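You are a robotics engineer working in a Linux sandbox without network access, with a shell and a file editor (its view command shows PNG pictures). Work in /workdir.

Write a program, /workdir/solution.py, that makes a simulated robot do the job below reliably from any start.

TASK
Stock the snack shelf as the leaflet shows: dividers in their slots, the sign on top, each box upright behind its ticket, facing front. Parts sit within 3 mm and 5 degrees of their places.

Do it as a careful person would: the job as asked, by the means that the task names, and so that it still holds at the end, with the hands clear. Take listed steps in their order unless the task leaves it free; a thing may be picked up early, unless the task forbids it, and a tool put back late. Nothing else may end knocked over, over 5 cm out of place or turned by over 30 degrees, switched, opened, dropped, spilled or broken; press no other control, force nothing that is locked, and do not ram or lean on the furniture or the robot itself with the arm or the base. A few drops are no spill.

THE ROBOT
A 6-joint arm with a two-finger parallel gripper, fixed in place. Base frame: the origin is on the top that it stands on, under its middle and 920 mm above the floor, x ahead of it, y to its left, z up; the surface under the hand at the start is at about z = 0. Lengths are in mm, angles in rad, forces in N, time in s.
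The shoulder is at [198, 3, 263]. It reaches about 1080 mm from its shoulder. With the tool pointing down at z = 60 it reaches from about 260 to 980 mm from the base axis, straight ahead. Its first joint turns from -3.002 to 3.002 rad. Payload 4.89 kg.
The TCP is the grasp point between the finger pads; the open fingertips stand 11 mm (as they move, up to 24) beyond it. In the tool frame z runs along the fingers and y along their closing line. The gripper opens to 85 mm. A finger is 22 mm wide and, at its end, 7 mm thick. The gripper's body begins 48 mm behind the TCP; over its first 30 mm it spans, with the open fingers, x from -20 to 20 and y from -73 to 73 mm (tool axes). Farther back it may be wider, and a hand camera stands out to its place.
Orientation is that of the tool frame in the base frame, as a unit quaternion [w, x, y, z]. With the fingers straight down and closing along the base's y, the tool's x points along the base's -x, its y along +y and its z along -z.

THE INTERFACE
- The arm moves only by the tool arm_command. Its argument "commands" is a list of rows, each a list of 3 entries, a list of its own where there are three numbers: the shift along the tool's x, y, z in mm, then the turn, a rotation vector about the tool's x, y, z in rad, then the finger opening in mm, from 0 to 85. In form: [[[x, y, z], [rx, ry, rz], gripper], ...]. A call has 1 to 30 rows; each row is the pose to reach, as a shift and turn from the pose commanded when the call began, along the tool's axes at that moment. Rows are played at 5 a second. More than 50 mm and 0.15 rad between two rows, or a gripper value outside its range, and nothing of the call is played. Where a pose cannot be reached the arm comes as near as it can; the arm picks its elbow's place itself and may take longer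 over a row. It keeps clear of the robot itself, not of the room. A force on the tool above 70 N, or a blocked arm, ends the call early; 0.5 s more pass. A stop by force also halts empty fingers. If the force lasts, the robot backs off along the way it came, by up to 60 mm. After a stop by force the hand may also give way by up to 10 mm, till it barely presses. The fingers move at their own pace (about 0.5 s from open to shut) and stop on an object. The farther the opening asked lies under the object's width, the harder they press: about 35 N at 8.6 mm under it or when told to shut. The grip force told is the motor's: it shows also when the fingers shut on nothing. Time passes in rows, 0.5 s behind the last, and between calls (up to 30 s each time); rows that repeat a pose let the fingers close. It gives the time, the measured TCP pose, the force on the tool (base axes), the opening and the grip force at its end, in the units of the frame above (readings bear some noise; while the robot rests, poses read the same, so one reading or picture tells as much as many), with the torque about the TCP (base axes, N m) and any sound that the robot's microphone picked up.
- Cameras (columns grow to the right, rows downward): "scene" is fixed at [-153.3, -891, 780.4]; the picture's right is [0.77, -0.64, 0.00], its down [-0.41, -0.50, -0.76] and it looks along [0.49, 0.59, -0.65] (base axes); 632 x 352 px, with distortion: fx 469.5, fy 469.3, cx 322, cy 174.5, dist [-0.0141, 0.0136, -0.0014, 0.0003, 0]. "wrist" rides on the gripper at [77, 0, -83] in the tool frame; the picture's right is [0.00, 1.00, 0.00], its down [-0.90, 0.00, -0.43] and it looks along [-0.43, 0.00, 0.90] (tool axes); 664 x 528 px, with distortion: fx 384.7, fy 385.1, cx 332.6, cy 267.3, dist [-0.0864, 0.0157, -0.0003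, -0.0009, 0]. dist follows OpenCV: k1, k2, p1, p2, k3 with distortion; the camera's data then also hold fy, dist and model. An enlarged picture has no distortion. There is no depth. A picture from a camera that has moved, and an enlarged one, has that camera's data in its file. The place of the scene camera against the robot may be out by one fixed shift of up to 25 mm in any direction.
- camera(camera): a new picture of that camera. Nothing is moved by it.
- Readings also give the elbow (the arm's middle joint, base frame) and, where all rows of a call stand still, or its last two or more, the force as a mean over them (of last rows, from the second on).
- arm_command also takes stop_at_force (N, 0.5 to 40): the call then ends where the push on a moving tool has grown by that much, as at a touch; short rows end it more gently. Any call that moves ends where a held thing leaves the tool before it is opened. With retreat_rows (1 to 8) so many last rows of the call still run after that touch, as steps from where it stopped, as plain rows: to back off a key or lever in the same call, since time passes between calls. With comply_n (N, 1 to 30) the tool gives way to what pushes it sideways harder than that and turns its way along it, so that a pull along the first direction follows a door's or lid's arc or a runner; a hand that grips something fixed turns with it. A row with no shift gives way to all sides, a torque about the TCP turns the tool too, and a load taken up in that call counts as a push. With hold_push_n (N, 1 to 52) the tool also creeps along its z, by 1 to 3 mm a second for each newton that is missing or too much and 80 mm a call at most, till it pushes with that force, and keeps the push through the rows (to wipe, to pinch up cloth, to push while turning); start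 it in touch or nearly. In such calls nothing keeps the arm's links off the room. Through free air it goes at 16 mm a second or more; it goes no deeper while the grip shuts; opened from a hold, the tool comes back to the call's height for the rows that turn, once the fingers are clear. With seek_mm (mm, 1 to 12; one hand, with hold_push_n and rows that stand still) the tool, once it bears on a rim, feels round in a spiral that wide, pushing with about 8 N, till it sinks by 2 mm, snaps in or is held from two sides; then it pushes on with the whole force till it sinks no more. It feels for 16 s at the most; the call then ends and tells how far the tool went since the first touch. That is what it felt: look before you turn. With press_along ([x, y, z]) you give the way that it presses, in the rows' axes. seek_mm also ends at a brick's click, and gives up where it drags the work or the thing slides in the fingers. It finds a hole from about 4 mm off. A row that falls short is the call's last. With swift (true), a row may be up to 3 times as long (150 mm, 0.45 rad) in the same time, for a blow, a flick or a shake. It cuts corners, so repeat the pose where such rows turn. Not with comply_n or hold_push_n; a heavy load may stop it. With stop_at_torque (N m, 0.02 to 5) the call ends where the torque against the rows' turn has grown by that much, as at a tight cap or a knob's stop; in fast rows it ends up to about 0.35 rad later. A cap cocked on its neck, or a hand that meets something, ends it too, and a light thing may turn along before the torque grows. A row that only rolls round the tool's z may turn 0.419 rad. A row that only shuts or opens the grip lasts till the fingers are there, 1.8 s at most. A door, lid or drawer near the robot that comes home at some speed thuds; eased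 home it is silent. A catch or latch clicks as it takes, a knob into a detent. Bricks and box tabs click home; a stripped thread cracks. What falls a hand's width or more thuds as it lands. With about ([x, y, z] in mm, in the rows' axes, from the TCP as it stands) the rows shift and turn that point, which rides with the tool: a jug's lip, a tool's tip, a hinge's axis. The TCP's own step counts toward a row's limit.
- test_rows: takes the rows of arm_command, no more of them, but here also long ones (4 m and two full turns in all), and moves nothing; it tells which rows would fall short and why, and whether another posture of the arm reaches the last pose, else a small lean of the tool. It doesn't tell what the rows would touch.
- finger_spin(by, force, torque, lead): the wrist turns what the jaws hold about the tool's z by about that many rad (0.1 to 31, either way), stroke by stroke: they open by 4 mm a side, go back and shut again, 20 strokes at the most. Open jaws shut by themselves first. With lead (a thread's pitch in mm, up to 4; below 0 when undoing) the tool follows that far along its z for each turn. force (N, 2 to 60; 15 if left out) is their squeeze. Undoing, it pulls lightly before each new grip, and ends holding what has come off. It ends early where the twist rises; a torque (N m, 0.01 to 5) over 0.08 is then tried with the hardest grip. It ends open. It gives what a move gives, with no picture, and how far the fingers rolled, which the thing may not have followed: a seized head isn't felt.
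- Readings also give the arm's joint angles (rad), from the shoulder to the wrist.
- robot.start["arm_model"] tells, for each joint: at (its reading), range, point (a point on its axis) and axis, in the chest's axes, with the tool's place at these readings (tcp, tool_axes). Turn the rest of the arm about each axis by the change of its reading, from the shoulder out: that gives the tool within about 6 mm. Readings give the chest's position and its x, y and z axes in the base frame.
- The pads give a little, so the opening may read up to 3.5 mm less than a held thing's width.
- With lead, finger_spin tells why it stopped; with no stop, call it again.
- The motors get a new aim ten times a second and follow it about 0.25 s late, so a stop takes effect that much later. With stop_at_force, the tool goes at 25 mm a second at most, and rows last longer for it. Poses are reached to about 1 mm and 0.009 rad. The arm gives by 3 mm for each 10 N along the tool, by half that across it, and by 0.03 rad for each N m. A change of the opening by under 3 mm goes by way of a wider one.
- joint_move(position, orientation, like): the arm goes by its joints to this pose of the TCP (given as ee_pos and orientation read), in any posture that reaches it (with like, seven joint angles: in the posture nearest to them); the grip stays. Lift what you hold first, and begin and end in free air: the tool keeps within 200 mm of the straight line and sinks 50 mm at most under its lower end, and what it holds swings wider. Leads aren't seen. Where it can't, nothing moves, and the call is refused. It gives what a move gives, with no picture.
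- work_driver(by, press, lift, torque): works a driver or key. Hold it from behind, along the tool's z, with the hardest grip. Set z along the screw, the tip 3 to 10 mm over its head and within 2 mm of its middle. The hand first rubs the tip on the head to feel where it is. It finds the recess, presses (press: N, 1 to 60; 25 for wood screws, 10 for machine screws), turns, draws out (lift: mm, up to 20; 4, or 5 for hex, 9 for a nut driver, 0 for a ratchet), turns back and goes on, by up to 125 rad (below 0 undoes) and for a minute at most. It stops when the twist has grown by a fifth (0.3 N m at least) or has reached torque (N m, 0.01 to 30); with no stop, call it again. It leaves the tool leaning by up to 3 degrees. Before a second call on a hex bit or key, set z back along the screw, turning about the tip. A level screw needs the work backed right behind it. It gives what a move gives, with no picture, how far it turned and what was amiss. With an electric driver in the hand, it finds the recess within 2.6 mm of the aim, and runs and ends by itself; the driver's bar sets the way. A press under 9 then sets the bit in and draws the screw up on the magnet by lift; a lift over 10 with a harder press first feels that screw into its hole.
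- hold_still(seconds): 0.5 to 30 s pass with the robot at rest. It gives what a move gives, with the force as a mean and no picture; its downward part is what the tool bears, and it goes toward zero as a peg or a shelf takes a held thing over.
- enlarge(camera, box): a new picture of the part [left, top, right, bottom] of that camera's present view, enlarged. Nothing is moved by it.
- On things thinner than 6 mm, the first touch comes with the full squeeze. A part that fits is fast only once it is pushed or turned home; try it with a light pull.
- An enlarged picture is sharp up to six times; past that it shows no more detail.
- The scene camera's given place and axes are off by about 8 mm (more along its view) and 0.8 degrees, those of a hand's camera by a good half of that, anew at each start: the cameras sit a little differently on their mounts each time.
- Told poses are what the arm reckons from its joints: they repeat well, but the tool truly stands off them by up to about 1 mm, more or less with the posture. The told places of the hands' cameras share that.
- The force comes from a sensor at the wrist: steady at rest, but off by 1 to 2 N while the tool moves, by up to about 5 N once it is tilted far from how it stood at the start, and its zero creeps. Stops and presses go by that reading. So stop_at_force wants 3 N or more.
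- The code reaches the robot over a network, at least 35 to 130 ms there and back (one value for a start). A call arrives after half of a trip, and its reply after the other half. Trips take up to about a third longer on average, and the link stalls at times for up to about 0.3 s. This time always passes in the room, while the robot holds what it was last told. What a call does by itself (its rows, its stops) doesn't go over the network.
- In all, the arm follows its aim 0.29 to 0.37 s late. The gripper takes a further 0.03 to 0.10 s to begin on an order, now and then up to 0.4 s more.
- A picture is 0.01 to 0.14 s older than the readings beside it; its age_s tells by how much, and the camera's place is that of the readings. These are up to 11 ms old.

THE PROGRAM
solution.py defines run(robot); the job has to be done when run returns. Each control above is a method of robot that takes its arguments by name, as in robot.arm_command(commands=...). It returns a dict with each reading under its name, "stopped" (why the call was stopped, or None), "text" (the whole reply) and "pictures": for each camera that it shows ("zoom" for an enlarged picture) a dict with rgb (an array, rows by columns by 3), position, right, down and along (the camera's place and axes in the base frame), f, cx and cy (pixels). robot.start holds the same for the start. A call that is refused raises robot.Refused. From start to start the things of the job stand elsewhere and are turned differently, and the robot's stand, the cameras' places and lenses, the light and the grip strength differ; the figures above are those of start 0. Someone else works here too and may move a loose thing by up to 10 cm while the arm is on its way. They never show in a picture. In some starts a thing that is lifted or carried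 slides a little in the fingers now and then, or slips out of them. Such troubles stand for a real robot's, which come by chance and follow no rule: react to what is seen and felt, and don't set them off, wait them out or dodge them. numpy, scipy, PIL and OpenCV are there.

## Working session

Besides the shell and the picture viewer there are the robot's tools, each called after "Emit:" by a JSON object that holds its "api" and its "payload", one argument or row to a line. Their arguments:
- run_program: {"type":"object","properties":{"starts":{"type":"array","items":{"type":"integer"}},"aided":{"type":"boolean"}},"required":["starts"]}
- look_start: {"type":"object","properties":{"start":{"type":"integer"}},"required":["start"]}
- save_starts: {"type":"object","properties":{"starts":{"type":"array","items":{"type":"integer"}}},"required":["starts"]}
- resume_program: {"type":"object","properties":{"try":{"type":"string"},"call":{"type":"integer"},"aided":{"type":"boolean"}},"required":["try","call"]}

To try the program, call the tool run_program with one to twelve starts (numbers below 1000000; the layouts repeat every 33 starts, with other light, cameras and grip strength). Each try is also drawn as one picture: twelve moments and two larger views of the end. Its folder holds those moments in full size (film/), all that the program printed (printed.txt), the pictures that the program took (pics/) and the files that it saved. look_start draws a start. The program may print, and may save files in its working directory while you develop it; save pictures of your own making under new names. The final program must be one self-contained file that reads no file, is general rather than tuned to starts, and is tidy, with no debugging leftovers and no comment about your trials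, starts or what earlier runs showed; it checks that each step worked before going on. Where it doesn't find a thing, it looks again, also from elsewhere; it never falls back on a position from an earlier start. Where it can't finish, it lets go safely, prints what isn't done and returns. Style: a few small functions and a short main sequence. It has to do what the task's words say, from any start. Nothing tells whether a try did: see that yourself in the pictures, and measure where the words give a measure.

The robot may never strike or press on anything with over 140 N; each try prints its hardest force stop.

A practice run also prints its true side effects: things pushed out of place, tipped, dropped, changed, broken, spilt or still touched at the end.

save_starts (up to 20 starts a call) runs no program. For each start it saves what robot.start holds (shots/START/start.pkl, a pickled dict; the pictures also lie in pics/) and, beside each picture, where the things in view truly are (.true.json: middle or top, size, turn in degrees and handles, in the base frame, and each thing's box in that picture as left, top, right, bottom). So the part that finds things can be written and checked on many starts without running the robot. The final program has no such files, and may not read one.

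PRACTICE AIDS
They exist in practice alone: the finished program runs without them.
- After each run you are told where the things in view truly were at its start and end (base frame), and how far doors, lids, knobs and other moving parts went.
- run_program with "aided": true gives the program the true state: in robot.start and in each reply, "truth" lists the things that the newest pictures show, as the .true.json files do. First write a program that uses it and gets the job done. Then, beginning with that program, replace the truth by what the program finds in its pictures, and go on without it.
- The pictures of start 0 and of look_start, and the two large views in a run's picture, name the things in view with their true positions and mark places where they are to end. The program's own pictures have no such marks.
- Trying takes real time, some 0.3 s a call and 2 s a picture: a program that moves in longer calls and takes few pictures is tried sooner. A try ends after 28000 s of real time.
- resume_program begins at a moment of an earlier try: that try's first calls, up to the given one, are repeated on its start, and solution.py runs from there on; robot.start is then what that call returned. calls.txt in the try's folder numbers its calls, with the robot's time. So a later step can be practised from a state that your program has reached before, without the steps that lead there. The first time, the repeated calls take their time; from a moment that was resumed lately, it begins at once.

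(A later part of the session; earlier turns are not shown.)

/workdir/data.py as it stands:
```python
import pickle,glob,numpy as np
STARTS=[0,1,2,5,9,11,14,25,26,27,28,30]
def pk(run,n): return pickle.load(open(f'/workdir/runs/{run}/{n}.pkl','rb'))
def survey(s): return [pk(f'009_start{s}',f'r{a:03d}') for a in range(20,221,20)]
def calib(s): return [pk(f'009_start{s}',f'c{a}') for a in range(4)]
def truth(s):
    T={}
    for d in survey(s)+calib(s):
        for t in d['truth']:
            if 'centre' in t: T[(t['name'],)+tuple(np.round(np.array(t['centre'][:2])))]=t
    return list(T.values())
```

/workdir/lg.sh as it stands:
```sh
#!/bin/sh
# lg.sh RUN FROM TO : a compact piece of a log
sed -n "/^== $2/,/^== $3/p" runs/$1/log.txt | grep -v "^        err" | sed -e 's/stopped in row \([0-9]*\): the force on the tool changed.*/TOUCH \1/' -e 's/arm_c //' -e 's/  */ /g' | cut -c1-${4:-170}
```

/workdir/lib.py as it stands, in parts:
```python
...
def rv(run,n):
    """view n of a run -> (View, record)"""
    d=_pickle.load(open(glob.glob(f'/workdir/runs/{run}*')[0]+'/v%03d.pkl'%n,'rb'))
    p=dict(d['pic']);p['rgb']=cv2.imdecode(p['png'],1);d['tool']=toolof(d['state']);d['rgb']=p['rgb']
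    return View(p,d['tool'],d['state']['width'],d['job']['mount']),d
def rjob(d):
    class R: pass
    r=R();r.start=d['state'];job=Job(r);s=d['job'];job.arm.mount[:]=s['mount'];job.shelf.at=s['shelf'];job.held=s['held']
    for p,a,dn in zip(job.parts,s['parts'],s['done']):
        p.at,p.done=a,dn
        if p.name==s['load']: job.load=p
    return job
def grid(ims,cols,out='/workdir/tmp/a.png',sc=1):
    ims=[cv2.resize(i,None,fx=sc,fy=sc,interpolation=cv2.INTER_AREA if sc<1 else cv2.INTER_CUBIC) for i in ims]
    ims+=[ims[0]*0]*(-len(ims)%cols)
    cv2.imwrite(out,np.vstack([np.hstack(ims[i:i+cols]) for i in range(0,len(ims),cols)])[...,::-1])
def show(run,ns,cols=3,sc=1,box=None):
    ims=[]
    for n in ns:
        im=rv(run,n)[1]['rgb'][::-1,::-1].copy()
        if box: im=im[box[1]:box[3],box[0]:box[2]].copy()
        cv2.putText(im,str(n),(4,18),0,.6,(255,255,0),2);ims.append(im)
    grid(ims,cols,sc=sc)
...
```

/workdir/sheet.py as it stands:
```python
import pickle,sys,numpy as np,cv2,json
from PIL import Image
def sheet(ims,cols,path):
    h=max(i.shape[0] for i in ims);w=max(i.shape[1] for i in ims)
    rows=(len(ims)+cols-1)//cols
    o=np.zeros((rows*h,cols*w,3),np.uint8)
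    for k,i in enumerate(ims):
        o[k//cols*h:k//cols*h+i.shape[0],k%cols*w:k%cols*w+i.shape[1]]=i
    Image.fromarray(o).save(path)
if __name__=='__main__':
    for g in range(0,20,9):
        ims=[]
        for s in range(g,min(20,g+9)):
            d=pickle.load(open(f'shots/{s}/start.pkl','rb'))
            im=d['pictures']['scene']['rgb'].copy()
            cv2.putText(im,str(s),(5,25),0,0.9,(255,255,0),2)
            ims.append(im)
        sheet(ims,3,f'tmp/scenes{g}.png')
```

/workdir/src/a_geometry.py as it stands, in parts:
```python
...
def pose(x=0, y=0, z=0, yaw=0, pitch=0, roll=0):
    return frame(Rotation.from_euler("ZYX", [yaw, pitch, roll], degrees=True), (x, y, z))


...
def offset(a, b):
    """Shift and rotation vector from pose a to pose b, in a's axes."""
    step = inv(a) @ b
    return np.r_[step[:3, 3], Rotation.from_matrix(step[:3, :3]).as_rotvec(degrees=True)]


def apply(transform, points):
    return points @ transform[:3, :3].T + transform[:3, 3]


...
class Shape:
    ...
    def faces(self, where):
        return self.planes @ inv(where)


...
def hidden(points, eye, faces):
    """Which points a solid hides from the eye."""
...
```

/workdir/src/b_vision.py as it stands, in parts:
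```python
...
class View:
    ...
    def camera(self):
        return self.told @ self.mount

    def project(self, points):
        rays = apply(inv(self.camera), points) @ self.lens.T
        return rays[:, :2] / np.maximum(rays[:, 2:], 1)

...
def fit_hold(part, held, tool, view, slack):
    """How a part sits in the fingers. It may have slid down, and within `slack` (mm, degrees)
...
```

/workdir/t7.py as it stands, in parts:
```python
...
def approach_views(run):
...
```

```bash
cd /workdir; ./lg.sh 018_start8 "back divider 2" XX 150 | head -20; echo; ./lg.sh 018_start1 "back divider 2" "back divider 4" 150 | grep -E "fit|miss|truth|plan"; echo;  ./lg.sh 018_start7 "back divider 1" "back divider 2" 150 | grep -E "fit|miss|truth|plan"; echo;  ./lg.sh 018_start25 "back divider 3" "sign" 150 | grep -E "==|fit|miss|truth|plan"
```

```text
== back divider 2 (287.7 -334.9 56.0 | 176.2) real 268 cpu 42
 plan flip False lean 0 pick [-15.7 0. -1.7 0. 40. 0. ] at (287.7 -334.9 56.0 | 176.2)
 #65 n=25 t=117 [341.0, -209.0, 156.9] F [0.9, 0.1, 1.5] w 60.1 0.0 
 #66 n=9 t=119 [274.4, -285.6, 145.4] F [1.1, -0.3, 2.1] w 60.1 0.0 
 #67 view 18
 #69 n=3 t=121 [272.2, -335.1, 145.7] F [1.0, 0.5, 2.0] w 60.1 0.2 
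 #70 view 19
 fit sightings [-0.5 -0.3 1.5] [-0.5 -0.3 1.5] [0.89, 0.77, 0.0]
 #71 n=6 t=123 [272.3, -333.5, 98.0] F [1.1, 0.2, 2.3] w 17.9 0.1 
 #72 n=10 t=126 [272.1, -333.8, 57.9] F [0.8, -0.3, 2.6] w 17.9 0.1 
 #73 n=3 t=127 [272.1, -333.7, 57.9] F [1.0, 0.0, 2.8] w 3.9 34.4 
 #74 n=5 t=129 [272.2, -333.8, 83.0] F [0.9, -0.1, 1.7] w 3.9 33.7 
 #76 n=25 t=135 [418.8, -22.8, 190.9] F [-0.7, -0.7, 0.9] w 3.9 34.3 
 #77 n=7 t=137 [410.3, 59.5, 169.1] F [-1.3, -0.2, 0.9] w 3.9 33.7 
 #78 view 20
 held truth - belief [-0.5 -0.3 -0.2] 84.0 0
Traceback (most recent call last):
 File "solution.py", line 1059, in run
 try: _run(_Robot(robot))
 ~~~~^^^^^^^^^^^^^^^

 plan flip False lean 0 pick [ 0. 0. -7.4 0. 0. 0. ] at (502.7 -97.6 55.9 | -133.3)
 fit sightings [-0.9 -0.6 -0.2] [-0.9 -0.7 -0.2] [0.8, 0.76, 0.0]
 held truth - belief [-0.1 -0.7 0.1] 131.0 0
 fit check_hold [ 0. -0.3 0. ] match 0.81
 fit track_shelf [-0. 0.1 0.1 0. 0. -0. ] support 0.73 (277.7 184.6 -0.1 | -49.4)
 lower miss [ 1.1 0.5 -0.4 0.2 -0.1 0.2]
 fit verify [-0.9 0.5 -8.2] [-0.9 0.6 -8.2] [0.48, 0.32, 0.0]
 plan flip False lean 0 pick [0. 0. 2.6 0. 0. 0. ] at (436.8 -36.7 55.9 | -133.5)
 fit sightings [-0.5 -0.5 0.8] [-0.5 -0.5 0.8] [0.75, 0.75, 0.0]
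 fit check_hold [-0.5 -0.3 0. ] match 0.78
 fit track_shelf [-0. -0.2 0.1 0. 0. -0. ] support 0.73 (277.6 184.5 0.1 | -49.4)
 lower miss [ 0. 0.5 -0.7 -0.3 -0. -0. ]
 fit verify [-2.1 0.6 -8.5] [-2. 0.6 -8.6] [0.53, 0.27, 0.0]

 plan flip False lean 0 pick [ -4.2 -0. -7. -15.7 -0. -179.3] at (285.0 -347.0 55.9 | -177.6)
 fit sightings [-0.6 -0.8 2.8] [-0.6 -0.8 2.8] [0.75, 0.58, 0.0]
 held truth - belief [ 1.1 0.5 -2.2] -91.0 0
 fit check_hold [-0.3 -1.7 0. ] match 0.81
 fit track_shelf [ 0.4 0.5 -0.4 0. -0. 0.1] support 0.82 (378.8 33.6 -0.4 | -91.0)
 lower miss [-0. 0.4 1.2 0.1 0.5 -0.1]
 fit verify [-2. 1.2 -8.3] [-2.1 1.2 -8.4] [0.54, 0.27, 0.0]

== back divider 3 (284.2 -482.6 55.9 | 177.2) real 279 cpu 40
 plan flip False lean 0 pick [0. 0. 2.6 0. 0. 0. ] at (284.2 -482.6 55.9 | 177.2)
 fit sightings [ 0.1 -0.9 0.4] [ 0.1 -0.9 0.4] [0.71, 0.65, 0.0]
 held truth - belief [-0.7 0.4 0.2] 90.0 0
 fit check_hold [-0.2 -1.7 0. ] match 0.81
 fit track_shelf [ 0.1 0. 0.2 0. -0. 0. ] support 0.76 (321.4 -167.5 -0.0 | -89.4)
 lower miss [ 0.4 0.1 -1.6 -0.1 0. -0.1]
 fit verify
== back divider 4 (292.3 116.7 56.0 | -5.6) real 330 cpu 41
 plan flip False lean 0 pick [-4.2 0. 3. 0. 10. 0. ] at (292.3 116.7 56.0 | -5.6)
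 fit sightings [-1.3 -0.8 -2. ] [-1.2 -0.8 -2. ] [0.72, 0.76, 0.0]
 held truth - belief [ 1.4 -0. -0.3] -90.0 0
 fit check_hold [0.5 0.3 0. ] match 0.82
 fit track_shelf [ 0. -0.4 -0.1 0. 0. -0. ] support 0.75 (320.9 -167.6 -0.1 | -89.4)
 lower miss [-0.1 -0.1 0.5 -0.2 0.1 -0.1]
 fit verify [-0.8 2.3 1.4] [-0.9 2.3 1.3] [0.8, 0.57, 0.0]
== front divider 1 (282.9 -512.5 55.9 | 178.3) real 371 cpu 42
 plan flip True lean 0 pick [-4.2 0. 3. 0. 10. 0. ] at (282.9 -512.5 55.9 | 178.3)
 fit sightings [-0.4 -0.7 -0.1] [-0.4 -0.7 -0.1] [0.64, 0.66, 0.0]
 held truth - belief [-0.4 -0.1 -5.7] 91.0 2
 fit check_hold [-2. -0. 0.] match 0.83
 fit track_shelf [ 0. -0. 0. 0. -0. -0.1] support 0.70 (320.9 -167.6 -0.1 | -89.5)
 lower miss [-0.3 0.2 6.7 0. 0.3 -0.1]
 fit verify [-0.2 -0.5 -1.5] [-0.2 -0.5 -1.3] [0.6, 0.75, 0.0]
== front divider 2 (295.3 146.5 55.9 | -6.7) real 428 cpu 44
 plan flip True lean 0 pick [ -0. -0. 2.6 -0. -0. -180. ] at (295.3 146.5 55.9 | -6.7)
 fit sightings [-0.3 -1.2 0.4] [-0.2 -1.2 0.4] [0.76, 0.69, 0.0]
 held truth - belief [-1.7 0.1 -3.4] 91.0 0
 fit check_hold [-2.3 -2. -0. ] match 0.81
 fit track_shelf [ 0.5 0. 0.1 0. -0. -0. ] support 0.69 (321.0 -168.1 -0.0 | -89.5)
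 lower miss [-0. 0.5 1.3 0.2 -0.1 -0.4]
 fit verify [-0.9 1.7 -9. ] [0.48, 0.29, 0.0]
== front divider 3 (280.2 -542.1 56.0 | 178.7) real 477 cpu 46
 plan flip True lean 0 pick [ -8.3 -0. -5.9 -31.3 -0. -177.3] at (280.2 -542.1 56.0 | 178.7)
 fit sightings [-0.3 -0.2 -0.9] [-0.3 -0.2 -0.9] [0.84, 0.67, 0.0]
 held truth - belief [0.7 0.6 0.7] -90.0 0
 fit check_hold [0.5 0. 0. ] match 0.82
 fit track_shelf [-0.3 0.3 0. 0. -0. 0.1] support 0.74 (321.3 -167.8 0.0 | -89.4)
 lower miss [ 0.4 0.1 -0. 0. -0. -0.1]
 fit verify [-0.8 -0.5 -1.4] [-0.9 -0.5 -1.6] [0.62, 0.67, 0.0]
== front divider 4 (298.9 176.3 55.7 | -6.8) real 519 cpu 47
 plan flip True lean 0 pick [ -0. -0. 2.6 -0. -0. -180. ] at (298.9 176.3 55.7 | -6.8)
 fit sightings [-0.5 -1. -0.3] [-0.5 -1. -0.3] [0.78, 0.54, 0.0]
 held truth - belief [ -1.4 3.7 -22.3] 91.0 9
 fit check_hold [ -1.3 -24. 0. ] match 0.76
 fit track_shelf [-0.2 -0.1 -0.2 0. 0. -0. ] support 0.73 (321.2 -167.6 -0.2 | -89.4)
== front divider 4 (297.5 175.3 55.6 | -6.8) real 587 cpu 49
 plan flip True lean 0 pick [0. 0. 2.6 0. 0. 0. ] at (297.5 175.3 55.6 | -6.8)
 fit sightings
== sign (502.9 190.4 148.8 | -96.2) real 636 cpu 51
```

```bash
cd /workdir; ./lg.sh 018_start12 "sign" "pretzels" 190 | head -30; ls runs/018_start12 | grep -v "^v"; grep -n -i -E "slip|slid|moved|trouble" runs/018_start12/printed.txt runs/018_start12/calls.txt | head
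```

```text
== sign (452.8 379.8 149.3 | -99.3) real 546 cpu 46
 #218 n=25 t=331 [380.2, 26.7, 242.0] F [0.0, -1.2, -0.9] w 60.5 0.2 
 #219 n=25 t=336 [368.8, 258.0, 339.6] F [-1.4, -0.7, 0.6] w 60.5 0.1 
 #220 joint n=0 t=342 [369.0, 257.7, 339.5] F [-1.6, -0.1, 0.5] w 60.5 0.1 
 plan flip False lean 0 pick [ 38.3 0. 9.1 0. -20. 0. ] at (452.8 379.8 149.3 | -99.3)
 #223 n=12 t=345 [381.9, 430.6, 214.7] F [0.2, -1.4, -1.3] w 60.5 0.0 
 #224 view 46
 #226 n=3 t=347 [458.6, 417.3, 215.2] F [0.4, -1.0, -1.1] w 60.5 0.1 
 #227 view 47
 fit sightings [0.1 0.3 0.3] [0.1 0.3 0.3] [0.92, 0.72, 0.0]
 #228 n=5 t=349 [458.4, 417.5, 181.1] F [-0.2, -0.8, -0.3] w 18.0 0.0 
 #229 n=10 t=352 [459.2, 417.5, 140.5] F [-0.3, -0.7, -0.3] w 18.0 0.0 
 #230 n=3 t=354 [459.2, 417.6, 140.5] F [-0.4, -0.4, 0.1] w 4.0 20.6 
 #231 n=5 t=355 [459.1, 417.3, 165.5] F [0.0, -0.8, -1.7] w 4.0 20.6 
 #233 n=14 t=357 [472.6, 326.6, 257.5] F [-0.6, 0.6, -1.3] w 0.0 19.3 stopped in row 7: the held thing left the tool; the commanded pose is now the measured one 
!! TROUBLE sign stopped in row 7: the held thing left the tool; the commanded pose is now the measured one
 #234 n=3 t=359 [472.2, 329.6, 256.9] F [0.6, -0.7, -0.9] w 0.0 19.0 
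 #235 n=2 t=360 [472.2, 329.6, 256.9] F [0.6, -1.4, -1.3] w 0.0 19.2 
== sign (452.9 379.4 149.7 | -99.0) real 591 cpu 47
 plan flip False lean 0 pick [ 38.3 0. 9.1 0. -20. 0. ] at (452.9 379.4 149.7 | -99.0)
 #238 n=5 t=362 [381.2, 428.7, 216.2] F [0.3, -1.0, -1.6] w 60.1 0.0 
 #239 view 48
 #241 n=3 t=364 [459.1, 417.5, 215.4] F [-0.2, -0.5, -0.4] w 60.1 0.1 
 #242 view 49
 fit sightings
 #244 n=25 t=370 [470.6, 377.6, 300.1] F [-0.1, -0.8, -0.1] w 85.2 0.0 
 #245 n=17 t=374 [476.0, 351.6, 357.3] F [-0.7, -0.3, -0.7] w 85.2 0.0 
 #246 view 50
 #248 n=3 t=376 [429.7, 407.3, 322.2] F [-0.7, -0.8, -1.0] w 85.2 0.0 
 #249 view 51
calls.txt
film
film.png
log.txt
pics
printed.txt
solution.py
runs/018_start12/printed.txt:22:    raise Trouble(stopped)
runs/018_start12/printed.txt:23:<run_path>.Trouble: the arm fell short
```

View /workdir/runs/018_start12/film.png

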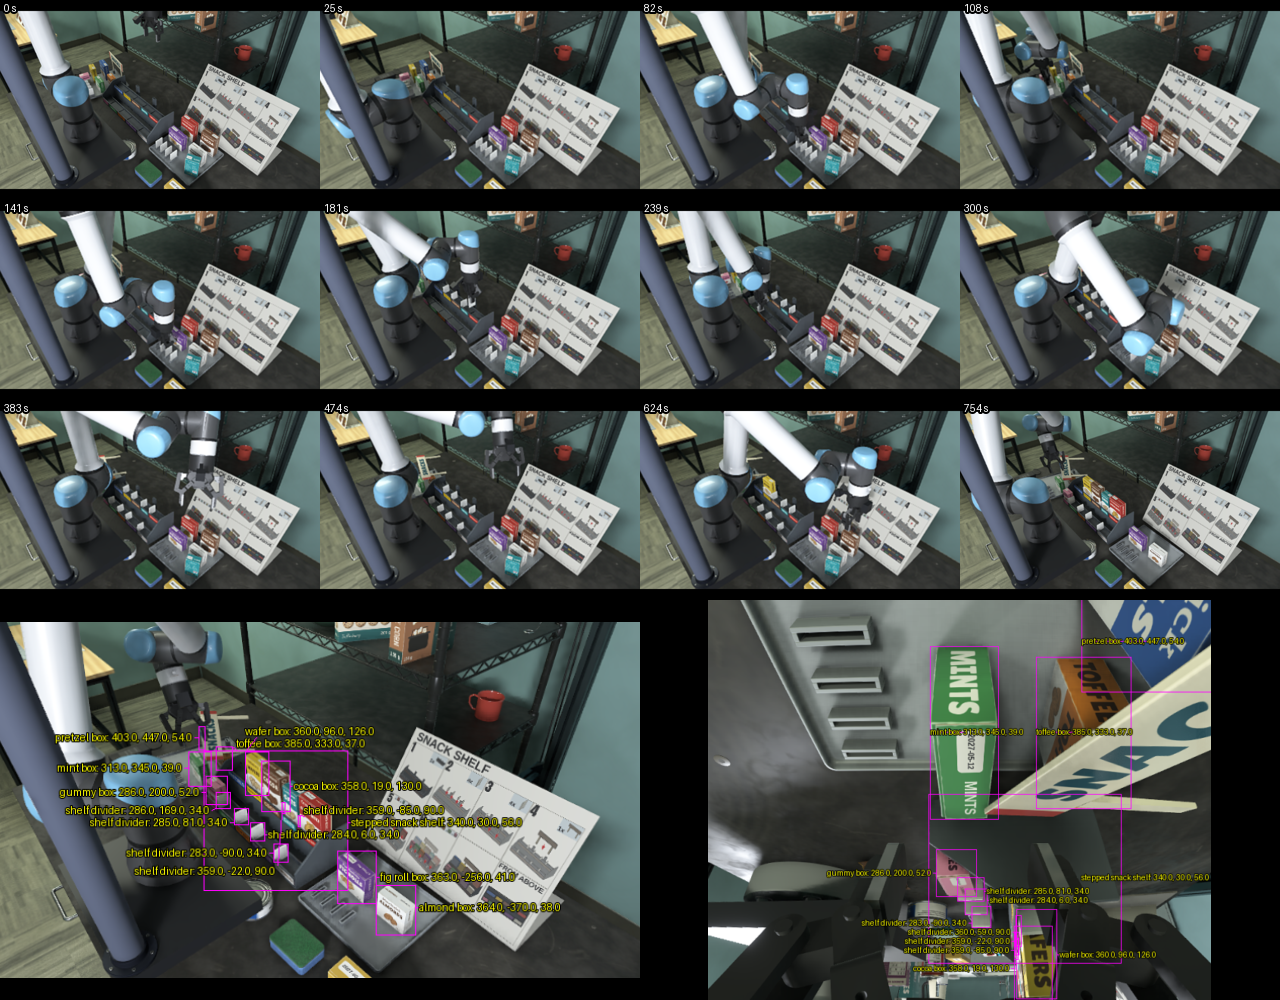

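```bash
cd /workdir; python3 -c "
from lib import *
show('018_start12',[47,49,50,51],cols=2,sc=.9)"; tail -22 runs/018_start12/log.txt | head -8 | cut -c1-200;  for s in 0 1 7 8 10 12 13 25; do echo -n "$s grip: "; grep -m3 -E " w [34]\.[0-9] " runs/018_start$s/log.txt | awk '{printf "%s ", $NF}'; grep "held truth" runs/018_start$s/log.txt | python3 -c "
import sys,re
print([round(float(re.findall(r'-?\d+\.?\d*',l)[2])) for l in sys.stdin if abs(float(re.findall(r'-?\d+\.?\d*',l)[2]))>2.5])"; done
```

```text
<run_path>.Trouble: the arm fell short

During handling of the above exception, another exception occurred:

Traceback (most recent call last):
  File "solution.py", line 1059, in run
    try: _run(_Robot(robot))
         ~~~~^^^^^^^^^^^^^^^
0 grip: 31.1 30.6 31.1 [-4, -8]
1 grip: 22.9 23.1 23.1 []
7 grip: 35.9 35.3 35.6 [-15, -12]
8 grip: 33.7 33.8 34.1 []
10 grip: 30.6 31.2 31.4 [-4, -17, -15, -14, -15, -13]
12 grip: 20.5 20.5 20.8 []
13 grip: 22.1 21.7 22.4 [-4, -6, -6, 3]
25 grip: 36.3 35.9 35.8 [-6, -3, -22]
```

View /workdir/tmp/a.png

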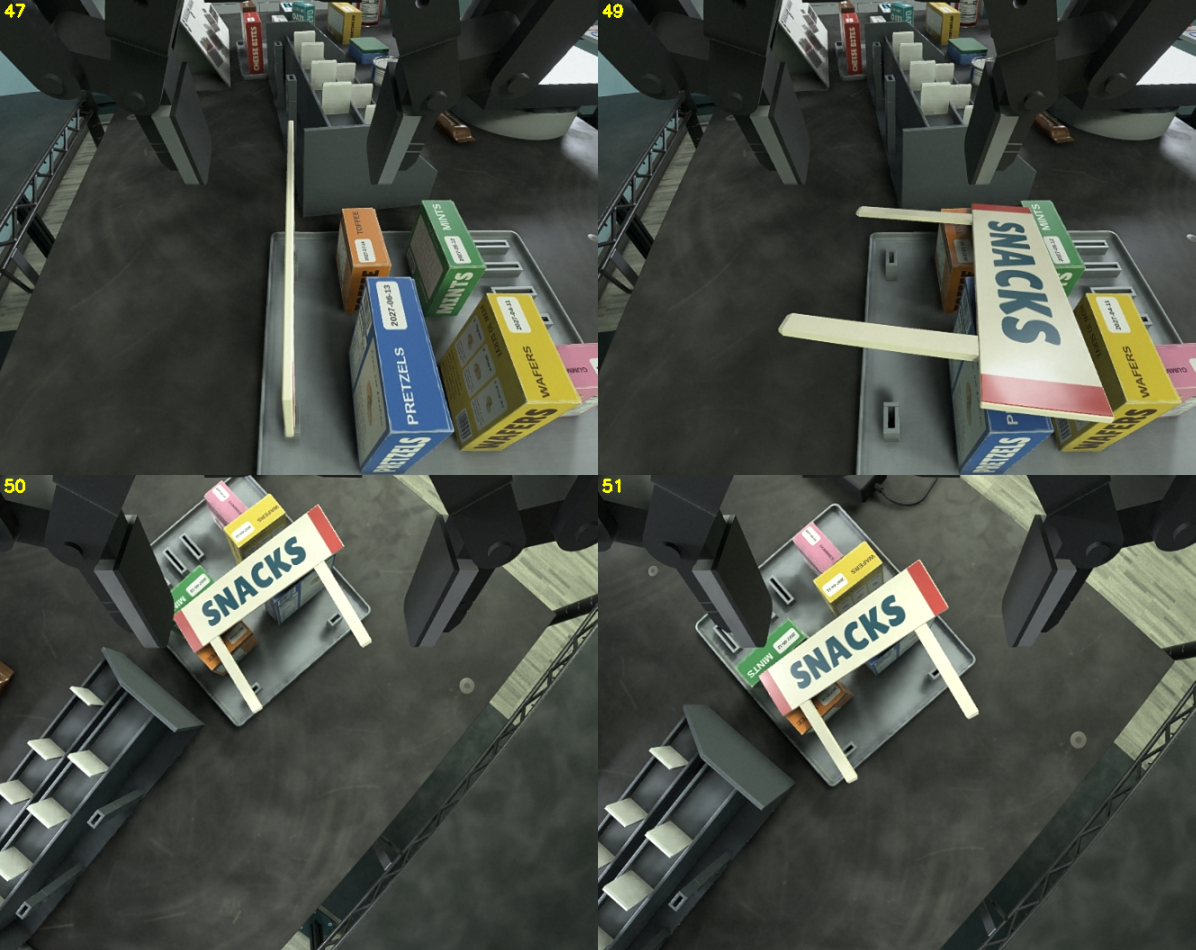

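```bash
cd /workdir; ./lg.sh 018_start10 "front divider 3" XX 135 | grep -v "^ File\|^  \|track_shelf" | head -32; python3 -c "
from lib import *
show('018_start10',[38,39,40,41,42,44],cols=3,sc=1,box=(130,60,530,460))"
```

```text
== front divider 3 (265.8 405.3 55.8 | -178.0) real 506 cpu 48
 plan flip False lean 0 pick [-4.2 0. 3. 0. 10. 0. ] at (265.8 405.3 55.8 | -178.0)
 #179 n=25 t=285 [279.5, 332.6, 146.3] F [0.1, 0.2, 1.1] w 59.9 0.1 
 #180 n=4 t=286 [263.4, 357.5, 145.5] F [0.0, 0.2, 0.1] w 59.9 0.0 
 #181 view 38
 #183 n=3 t=288 [260.8, 405.0, 145.6] F [0.1, -0.2, 1.4] w 59.9 0.1 
 #184 view 39
 fit sightings [-0.4 -1.1 -2.1] [-0.4 -1.1 -2. ] [0.64, 0.58, 0.0]
 #185 n=6 t=290 [262.1, 406.1, 93.3] F [0.6, 0.3, 0.7] w 17.8 0.0 
 #186 n=10 t=293 [261.6, 406.7, 53.0] F [-0.2, -0.5, 1.1] w 17.8 0.1 
 #187 n=3 t=294 [261.5, 406.4, 53.0] F [0.1, -2.1, 2.3] w 4.1 31.1 
 #188 n=5 t=296 [261.3, 406.3, 78.2] F [-0.2, -0.2, 0.1] w 4.1 30.3 
 #190 n=25 t=302 [352.0, 68.1, 166.1] F [-0.5, 1.5, 0.0] w 4.1 31.0 
 #191 n=8 t=304 [328.1, -0.6, 108.2] F [-0.4, 1.0, 0.2] w 4.1 31.0 
 #192 view 40
 held truth - belief [ 0.3 0.5 -17.1] 88.0 0
 fit check_hold [-3. -0.7 0.1] match 0.84
 #193 n=2 t=305 [332.2, -0.9, 108.2] F [-1.3, 1.5, 0.4] w 4.1 30.5 
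 #194 n=20 t=306 [332.1, -0.6, 99.5] F [-0.3, 1.3, 2.4] w 4.1 30.3 TOUCH 4
 SEEK the tool went since the first touch: [-4.7, 0.7, -26.4]
 #195 n=10 t=322 [327.5, 0.2, 73.1] F [-0.3, 0.2, 1.2] w 4.1 31.5 stopped in row 10: it sank and bears again, or is held from two sides
 SEEK the tool went since the first touch: [-1.2, -2.2, -0.1]
 #196 n=10 t=329 [326.7, -2.2, 73.0] F [0.1, 1.4, 1.5] w 4.1 30.5 stopped in row 10: it sank and bears again, or is held from two sides
 lower miss [-4.7 -1.9 15. 0.4 0.4 -0.3]
 #198 n=7 t=332 [331.4, -0.2, 108.0] F [-0.1, -0.2, 0.8] w 4.1 31.4 
 #199 view 41
 held truth - belief [ 3.9 1. -15.2] 88.0 1
 fit check_hold [ 1. 0.3 -0. ] match 0.79
 #200 n=2 t=333 [330.7, -1.0, 108.0] F [-0.4, 0.2, 0.7] w 4.1 31.0 
 #201 n=20 t=334 [332.0, -0.7, 98.4] F [-0.9, 1.2, 1.7] w 4.1 30.9 TOUCH 4
 SEEK the tool went since the first touch: [-4.3, 0.6, -25.8]
 #202 n=10 t=350 [327.2, -0.1, 72.7] F [0.4, 0.4, 1.9] w 4.1 30.6 stopped in row 10: it sank and bears again, or is held from two sides
```

View /workdir/tmp/a.png

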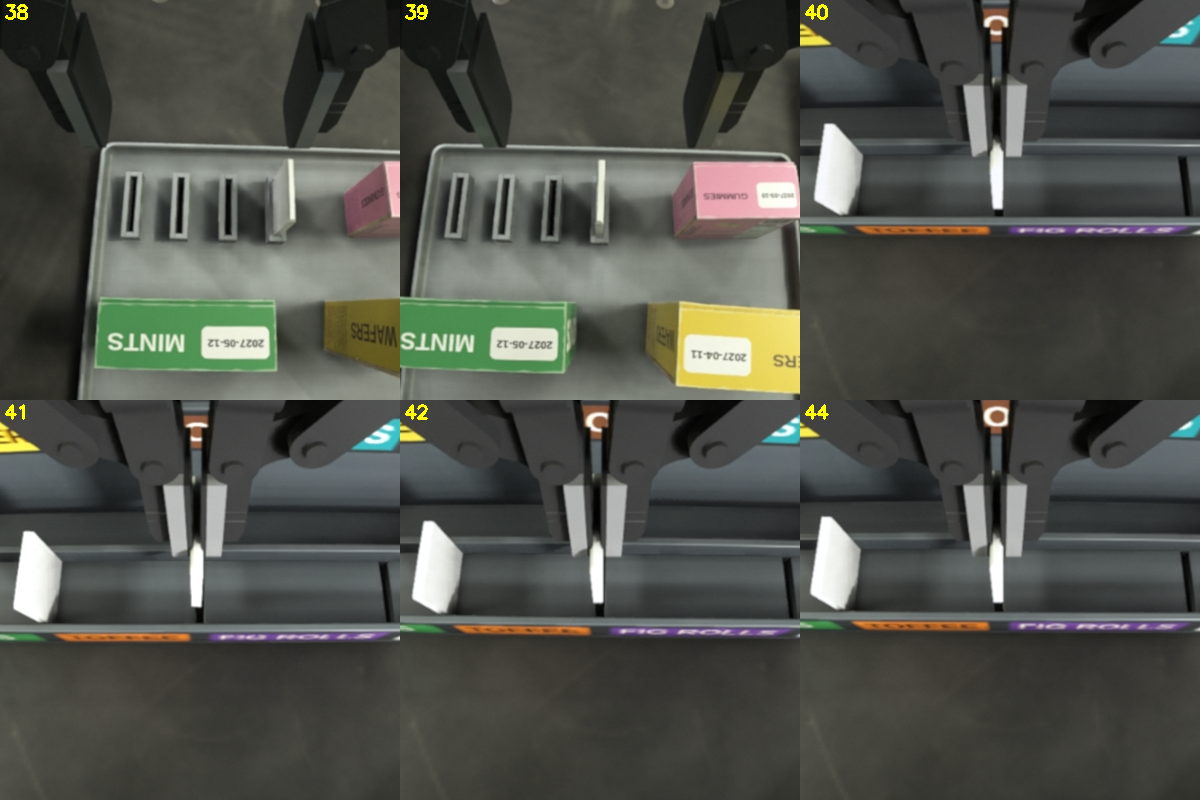

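```bash
cd /workdir; cat > t15.py <<'E'
"""dataset of first in-hand views with truth"""
from lib import *
from t7 import approach_views
import os,pickle
def holdset(runs):
    out=[]
    for run in runs:
        first=set()
        for name,n,kind in approach_views(run):
            if kind=='sightings': first.discard(name)
            if kind=='check_hold' and name not in first:
                first.add(name);v,d=rv(run,n);j=rjob(d);p=j.load
                if p is None: continue
                T=d['tool']@j.held;c=apply(T,np.array([0,0,-p.size[2]/2]))
                key='divider' if 'divider' in name else name[:3]
                tr=[t for t in d['truth'] if key in t['name'] and 'centre' in t and norm(t['centre']-c)<30]
                out.append(dict(run=run,n=n,v=v,tool=d['tool'],p=p,held=j.held,name=name,e=(np.array(tr[0]['centre'])-c)@T[:3,:3] if tr else None,sg=np.sign(apply(inv(T),v.camera[:3,3])[0]),job=j))
    return out
RUNS=sorted(os.path.basename(r) for r in glob.glob('runs/01[789]_*')+glob.glob('runs/02*_*'))
if __name__=='__main__':
    H=holdset(RUNS);by={}
    for h in H:
        p=h['p'];o=offset(h['held'],fit_hold(p,h['held'],h['tool'],h['v'],(1,.1) if p.socket else (.7,.2))[0]) if h['run']!='018_start8' else np.zeros(6)
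        by.setdefault('divider' if 'div' in h['name'] else h['name'],[]).append('%s(%s|%.1f,%.0f)'%('+' if h['sg']>0 else '-','%.1f,%.0f'%(h['e'][0]*h['sg'],h['e'][2]) if h['e'] is not None else '',o[0]*h['sg'],o[2]))
    for k,l in by.items(): print(k,*l)
E
python3 t15.py
```

```text
Traceback (most recent call last):
  File "/workdir/t15.py", line 21, in <module>
    H=holdset(RUNS);by={}
  File "/workdir/t15.py", line 12, in holdset
    first.add(name);v,d=rv(run,n);j=rjob(d);p=j.load
                        ~~^^^^^^^
  File "/workdir/lib.py", line 24, in rv
    d=_pickle.load(open(glob.glob(f'/workdir/runs/{run}*')[0]+'/v%03d.pkl'%n,'rb'))
                   ~~~~^^^^^^^^^^^^^^^^^^^^^^^^^^^^^^^^^^^^^^^^^^^^^^^^^^^^^^^^^^^
FileNotFoundError: [Errno 2] No such file or directory: '/workdir/runs/018_start10/v048.pkl'
```

```bash
cd /workdir; sed -i "s|glob.glob(f'/workdir/runs/{run}\*')\[0\]|sorted(glob.glob(f'/workdir/runs/{run}*'))[0]|" lib.py; python3 t15.py
```

```text
divider -(-0.2,1|0.0,-0) -(1.5,-0|1.2,-1) -(1.0,1|1.2,-1) -(|-0.3,2) -(0.4,0|0.2,-1) -(0.5,1|-0.3,-1) -(-0.1,1|0.3,0) -(1.0,-0|0.5,-1) -(-0.0,0|0.7,-1) -(-0.8,1|0.3,-1) -(-0.4,1|-0.0,-0) +(|-2.0,1) -(-2.5,1|-1.0,1) -(-1.9,1|-0.0,-0) -(-2.8,-0|-0.8,0) -(-2.4,0|-0.5,1) -(-0.4,0|-0.0,0) -(0.4,0|-0.2,0) -(0.9,0|-0.0,-1) +(0.5,0|-0.2,-0) -(-0.7,-4|0.8,-1) -(-1.4,0|-1.5,-0) +(-0.3,0|-0.2,-0) -(1.2,-0|0.3,-2) -(0.5,0|-0.0,-0) -(|0.5,-0) +(-2.0,1|-2.3,1) -(-0.8,1|-0.5,0) -(-0.8,1|-0.7,0) -(0.9,0|0.7,-0) -(1.0,1|0.2,-1) -(0.1,1|-1.5,1) -(0.6,0|-0.2,2) -(-0.2,1|-0.7,2) -(0.4,1|-1.0,1) -(0.8,0|-1.0,1) -(-0.4,-4|0.0,-0) -(-0.3,-17|3.0,-1) -(|0.5,-1) -(0.1,-0|-0.5,2) -(1.5,0|-0.3,-1) -(-1.2,-0|-1.5,2) -(-0.3,0|-1.0,1) -(-0.9,0|-1.5,-0) -(0.8,1|-0.0,-0) -(0.9,0|-0.0,-1) -(-1.7,1|-1.0,2) -(-1.1,0|-0.7,0) -(-0.1,0|-0.8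,0) -(|-0.3,1) -(-0.6,-0|-0.5,0) -(-2.2,0|-1.7,1) -(-1.4,-4|0.2,0) -(-1.6,-6|0.5,-1) -(|0.7,-1) -(1.7,1|1.0,-1) -(0.7,0|0.2,-2) -(-1.4,-0|-0.5,0) -(0.3,-6|2.0,-0) -(1.7,-3|2.3,-2) -(-0.7,1|-0.5,0) -(1.4,-22|1.3,-24) -(-1.1,-2|0.3,-2) -(-2.6,0|-0.5,2) -(-1.0,0|0.0,0) -(|0.2,0) -(-0.7,0|0.2,1) -(-1.5,-0|-0.2,1) -(0.3,-0|1.0,-1) -(-2.2,-0|-1.0,0) -(1.0,1|-0.0,0)
sign -(|-0.5,1) -(|0.6,3) -(|3.0,-9) -(|-0.4,1) -(|0.3,-0) -(|0.7,4) -(|2.5,-3)
pretzels -(-2.0,-0|-1.4,1) -(-0.5,-1|-0.9,0) -(-1.3,-0|-1.6,1) -(0.1,0|-1.2,1) -(-3.1,0|-1.5,-0) -(-1.9,-0|-2.1,1) -(-0.5,-1|-1.0,-1)
wafers -(-0.1,0|0.2,1) -(-0.1,-1|0.0,0) -(-0.1,-9|0.4,-7) -(1.3,0|-0.2,1) -(0.7,0|0.0,1) -(-0.3,-0|0.2,-0) -(0.0,-0|-0.2,0) -(0.8,-1|-0.0,-1)
cocoa -(-0.5,-0|-0.2,0) -(1.1,-7|1.0,-6) -(0.1,-0|-0.8,1) -(0.4,1|-0.4,1) -(0.6,-1|-0.7,0) -(-0.7,0|-1.3,-0) -(-0.2,0|-1.1,0) -(-1.4,-15|-1.8,-15)
oats +(0.1,1|-0.6,-0) +(|-0.3,-0) +(|-0.5,0) +(|-0.0,-0) +(|0.8,-8) +(|-1.8,-3) +(|-1.9,-3) +(|-2.0,-18) +(|-1.6,-3)
cheese bites -(|-2.1,1) -(|-1.2,0) +(|-0.4,-4) -(|-2.3,2) -(|-0.4,1) -(|-0.4,-1) -(|-2.1,1) -(|-2.1,0)
gummies -(0.7,-0|0.2,0) -(0.4,-0|-0.2,0) -(0.1,0|-0.9,1) -(1.0,0|-0.2,1) -(-0.5,-1|-1.7,1) +(0.0,-0|-0.7,-1) -(1.2,-0|-0.0,0) -(0.9,-12|-0.1,-13)
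mints -(-0.3,0|-0.9,1) -(1.7,-0|0.3,1) -(0.9,0|0.1,1) -(0.3,-2|0.3,-2) -(0.9,-1|-0.0,-0)
toffee -(-0.2,0|-0.6,0) -(0.1,-0|0.0,1) -(-0.6,-0|-0.8,1) -(0.4,0|-0.5,1) -(-0.2,-6|-0.5,-6) +(-0.5,0|-0.4,1) -(-1.2,0|-0.6,0)
fig rolls -(0.4,-1|-0.2,-0) +(1.2,-1|1.2,1) -(0.2,-0|-0.6,1) +(1.1,-0|0.2,0) +(0.6,-0|0.3,0)
almonds -(-0.1,-0|0.3,1) -(-0.2,-1|-0.2,1) -(0.9,-0|0.3,1) -(0.4,-0|-0.9,0) -(-0.9,0|0.1,0) +(-0.4,0|-0.4,1)
```

```bash
cd /workdir; cat > t16.py <<'E'
from t15 import *
H=[h for h in holdset(RUNS) if 'div' in h['name'] and h['e'] is not None]
ims=[]
for h in H[::3]+[h for h in H if h['e'][2]<-3][:5]:
    T=h['tool']@h['held']@pose(h['e'][0],0,h['e'][2]);sg=h['sg'];v=h['v']
    px=v.project(apply(T,np.array([(-17*sg,0,0),(17*sg,0,0),(17*sg,0,-52)],float)))
    u=int(px[1,0]);v0=150;v1=400
    im=cv2.resize(((v.rgb[v0:v1,u-8:u+9]/255)**.7*255).clip(0,255).astype(np.uint8),None,fx=3,fy=4,interpolation=cv2.INTER_CUBIC)
    for q,c in zip(px,((255,0,0),(0,255,0),(0,128,255))):
        y=int((q[1]-v0+.5)*4);im[max(y-1,0):y+1,:8]=c
    ims.append(im[::-1].copy())
grid(ims,len(ims))
E
python3 t16.py
```

```text
(no output)
```

View /workdir/tmp/a.png

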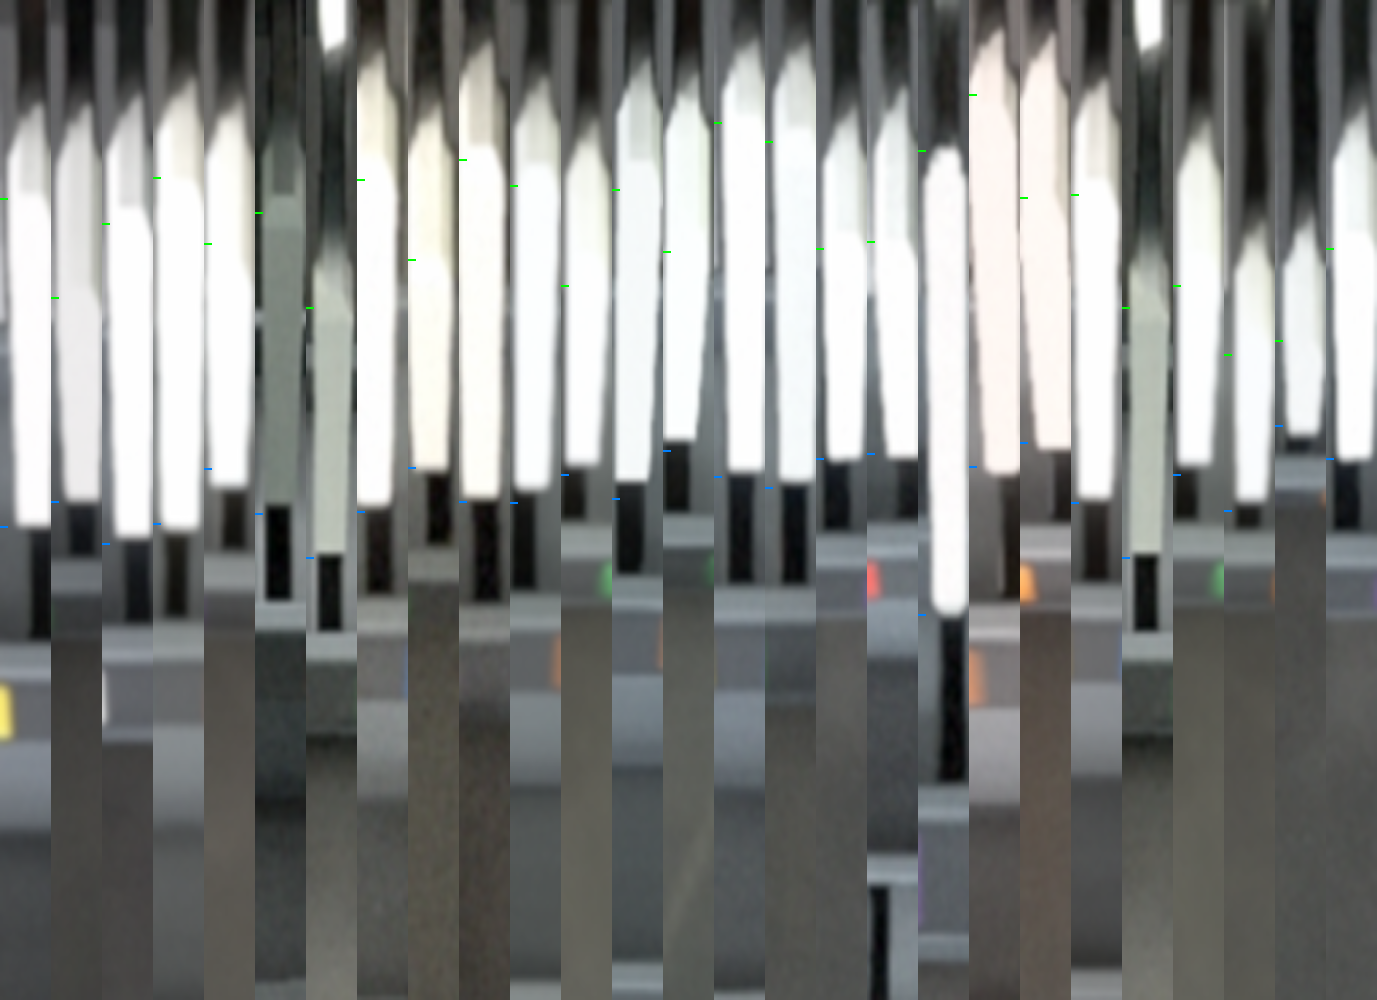

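```bash
cd /workdir; cat > t17.py <<'E'
from t15 import *
import sys
def overlay(h,H,sc=2):
    v=h['v'];im=cv2.resize(v.rgb.clip(0,255).astype(np.uint8),None,fx=sc,fy=sc,interpolation=cv2.INTER_CUBIC)
    for T,c,dx in ((h['held'],(255,255,0),0),(H,(255,0,255),0)):
        P=apply(h['tool']@T,h['p'].marks);P=P[~hidden(P,v.camera[:3,3],h['p'].shape.faces(h['tool']@T))]
        for u in (v.project(P)+.5)*sc-.5: cv2.circle(im,(int(u[0]*16),int(u[1]*16)),30,c,-1,cv2.LINE_AA,4)
    u=int(v.project(apply(h['tool'],np.zeros((1,3))))[0,0]*sc)
    im=im[60*sc:540*sc,u-80*sc:u+80*sc][::-1,::-1].copy();cv2.putText(im,h['run'][4:]+' %d'%h['n'],(4,22),0,.8,(255,255,0),2);return im
if __name__=='__main__':
    H=holdset(['018_start7','018_start13','018_start25','018_start0'])
    ims=[overlay(h,fit_hold(h['p'],h['held'],h['tool'],h['v'],(1,.1) if h['p'].socket else (.7,.2))[0]) for k in ('oats','sign') for h in H if h['name']==k and not (k=='sign' and h['run'][-2:]=='13')][:7]
    grid(ims,7,sc=.7)
E
python3 t17.py
```

```text
(no output)
```

View /workdir/tmp/a.png

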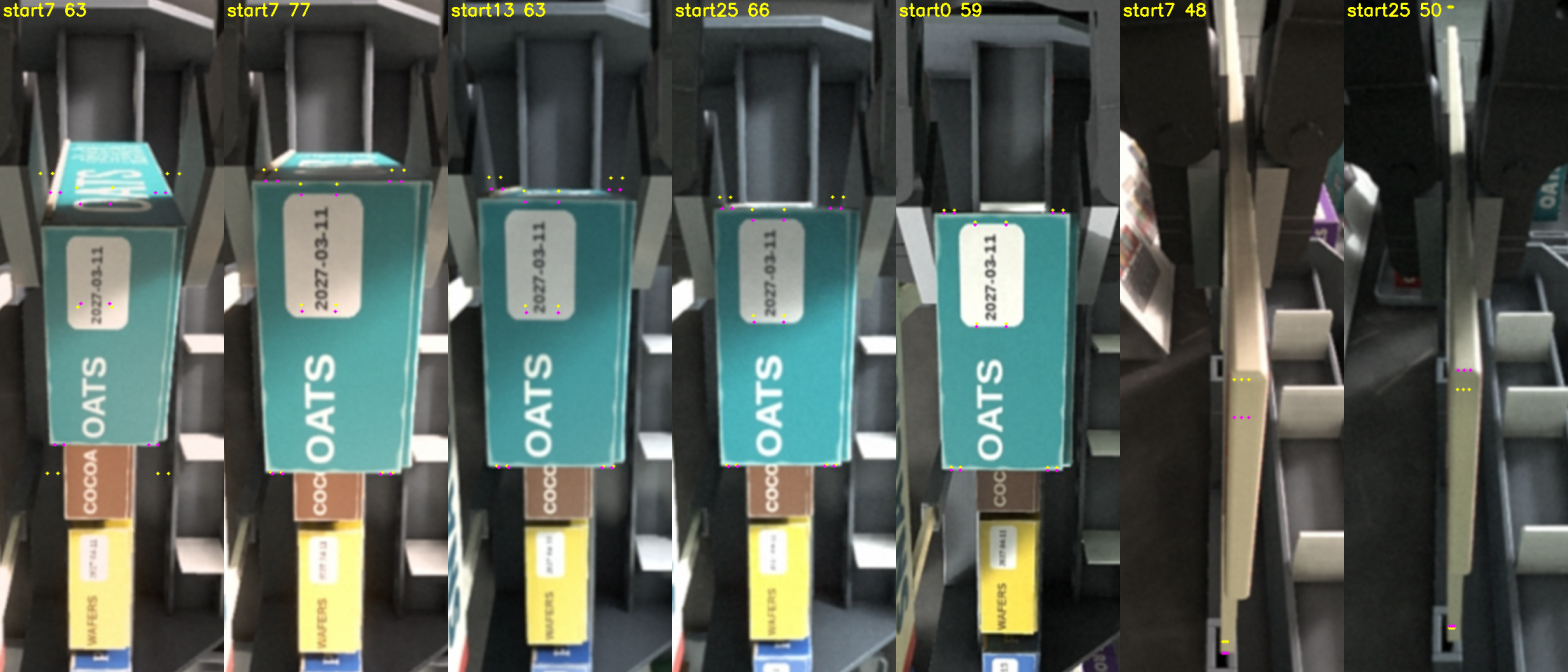

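```bash
cd /workdir; for s in 7 13 25 0; do ./lg.sh 018_start$s oats "cheese" 150 | grep -A14 "plan flip" | grep -E "plan|w (2[5-9]|3|4)[0-9.]* " | head -5; echo; done; python3 - <<'E'
from t15 import *
for h in holdset(RUNS):
    if h['e'] is not None and h['e'][2]<-3:
        T=h['tool']@h['held'];z=h['tool'][:3,2]@T[:3,:3]
        print(h['run'],h['name'],h['e'].round(1),'tool z in part axes',z.round(2))
E
```

```text
 plan flip False lean 0 pick [-27. 0. 14.1 0. 40. 0. ] at (290.2 -420.4 96.1 | -80.4)
 #299 n=6 t=452 [295.2, -448.1, 121.8] F [1.1, -0.4, -0.3] w 43.9 0.0 
 #300 n=9 t=454 [295.4, -448.2, 82.4] F [0.8, -0.3, -0.6] w 43.9 0.1 
 #301 n=3 t=456 [295.4, -448.3, 82.6] F [0.9, -0.1, 0.2] w 28.4 11.3 
 #302 n=5 t=458 [295.5, -448.2, 107.2] F [1.0, -0.2, -1.4] w 28.4 12.1 

 plan flip False lean 0 pick [-27. 0. 14.1 0. 40. 0. ] at (277.6 -419.5 96.0 | 12.3)
 #309 n=5 t=493 [304.5, -413.6, 121.3] F [-0.2, -0.7, 2.6] w 44.1 0.0 
 #310 n=9 t=495 [304.8, -413.8, 81.9] F [-0.3, 0.1, 2.3] w 44.1 0.2 
 #311 n=3 t=497 [304.9, -413.9, 82.1] F [0.1, -0.6, 3.5] w 28.7 7.7 
 #312 n=5 t=498 [304.7, -413.5, 107.0] F [-0.3, -0.2, 1.5] w 28.7 6.8 

 plan flip False lean 0 pick [-27. 0. 14.1 0. 40. 0. ] at (277.6 -616.7 96.0 | -88.6)
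 #340 n=5 t=544 [278.1, -642.6, 122.3] F [0.5, -0.9, 1.8] w 44.0 0.1 
 #341 n=10 t=547 [278.3, -642.6, 82.1] F [0.3, -0.6, 1.6] w 44.0 0.1 
 #342 n=3 t=549 [278.4, -642.7, 82.3] F [0.4, -0.8, 2.5] w 28.5 11.3 
 #343 n=5 t=550 [278.4, -642.6, 106.4] F [0.5, -1.1, 1.3] w 28.5 11.1 

 plan flip False lean 0 pick [-27. 0. 14.1 0. 40. 0. ] at (286.3 -585.9 96.1 | -87.2)
 #292 n=5 t=480 [287.7, -613.0, 122.1] F [-2.2, -0.1, 0.2] w 44.0 0.0 
 #293 n=10 t=483 [288.0, -612.5, 81.9] F [-2.7, -0.6, 0.3] w 44.0 0.1 
 #294 n=3 t=485 [288.0, -612.6, 82.2] F [-2.6, -0.7, 1.8] w 28.4 10.0 
 #295 n=5 t=487 [287.9, -612.4, 106.8] F [-2.1, -0.5, -1.0] w 28.4 10.2 

017_start6 cocoa [-1.1  0.6 -6.9] tool z in part axes [ 0.  0. -1.]
018_start0 front divider 2 [ 0.7  0.4 -4.1] tool z in part axes [ 0. -0. -1.]
018_start0 wafers [ 0.1 -0.5 -8.5] tool z in part axes [ 0. -0. -1.]
018_start10 front divider 2 [ 0.4 -0.4 -4.3] tool z in part axes [-0.17 -0.   -0.98]
018_start10 front divider 3 [  0.3   0.5 -17.1] tool z in part axes [-0.17 -0.   -0.98]
018_start13 front divider 3 [ 1.4 -0.4 -4.2] tool z in part axes [-0.34  0.   -0.94]
018_start13 front divider 4 [ 1.6  0.2 -6.1] tool z in part axes [-0.17  0.   -0.98]
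018_start13 toffee [ 0.2  0.2 -6. ] tool z in part axes [ 0.  0. -1.]
018_start25 front divider 1 [-0.3 -0.1 -5.7] tool z in part axes [-0.17  0.   -0.98]
018_start25 front divider 2 [-1.7  0.2 -3.4] tool z in part axes [ 0. -0. -1.]
018_start25 front divider 4 [ -1.4   3.9 -22.3] tool z in part axes [ 0. -0. -1.]
018_start7 cocoa [  1.4   0.7 -15.3] tool z in part axes [ 0. -0. -1.]
018_start7 gummies [ -0.9   0.4 -12.1] tool z in part axes [ 0. -0. -1.]
```

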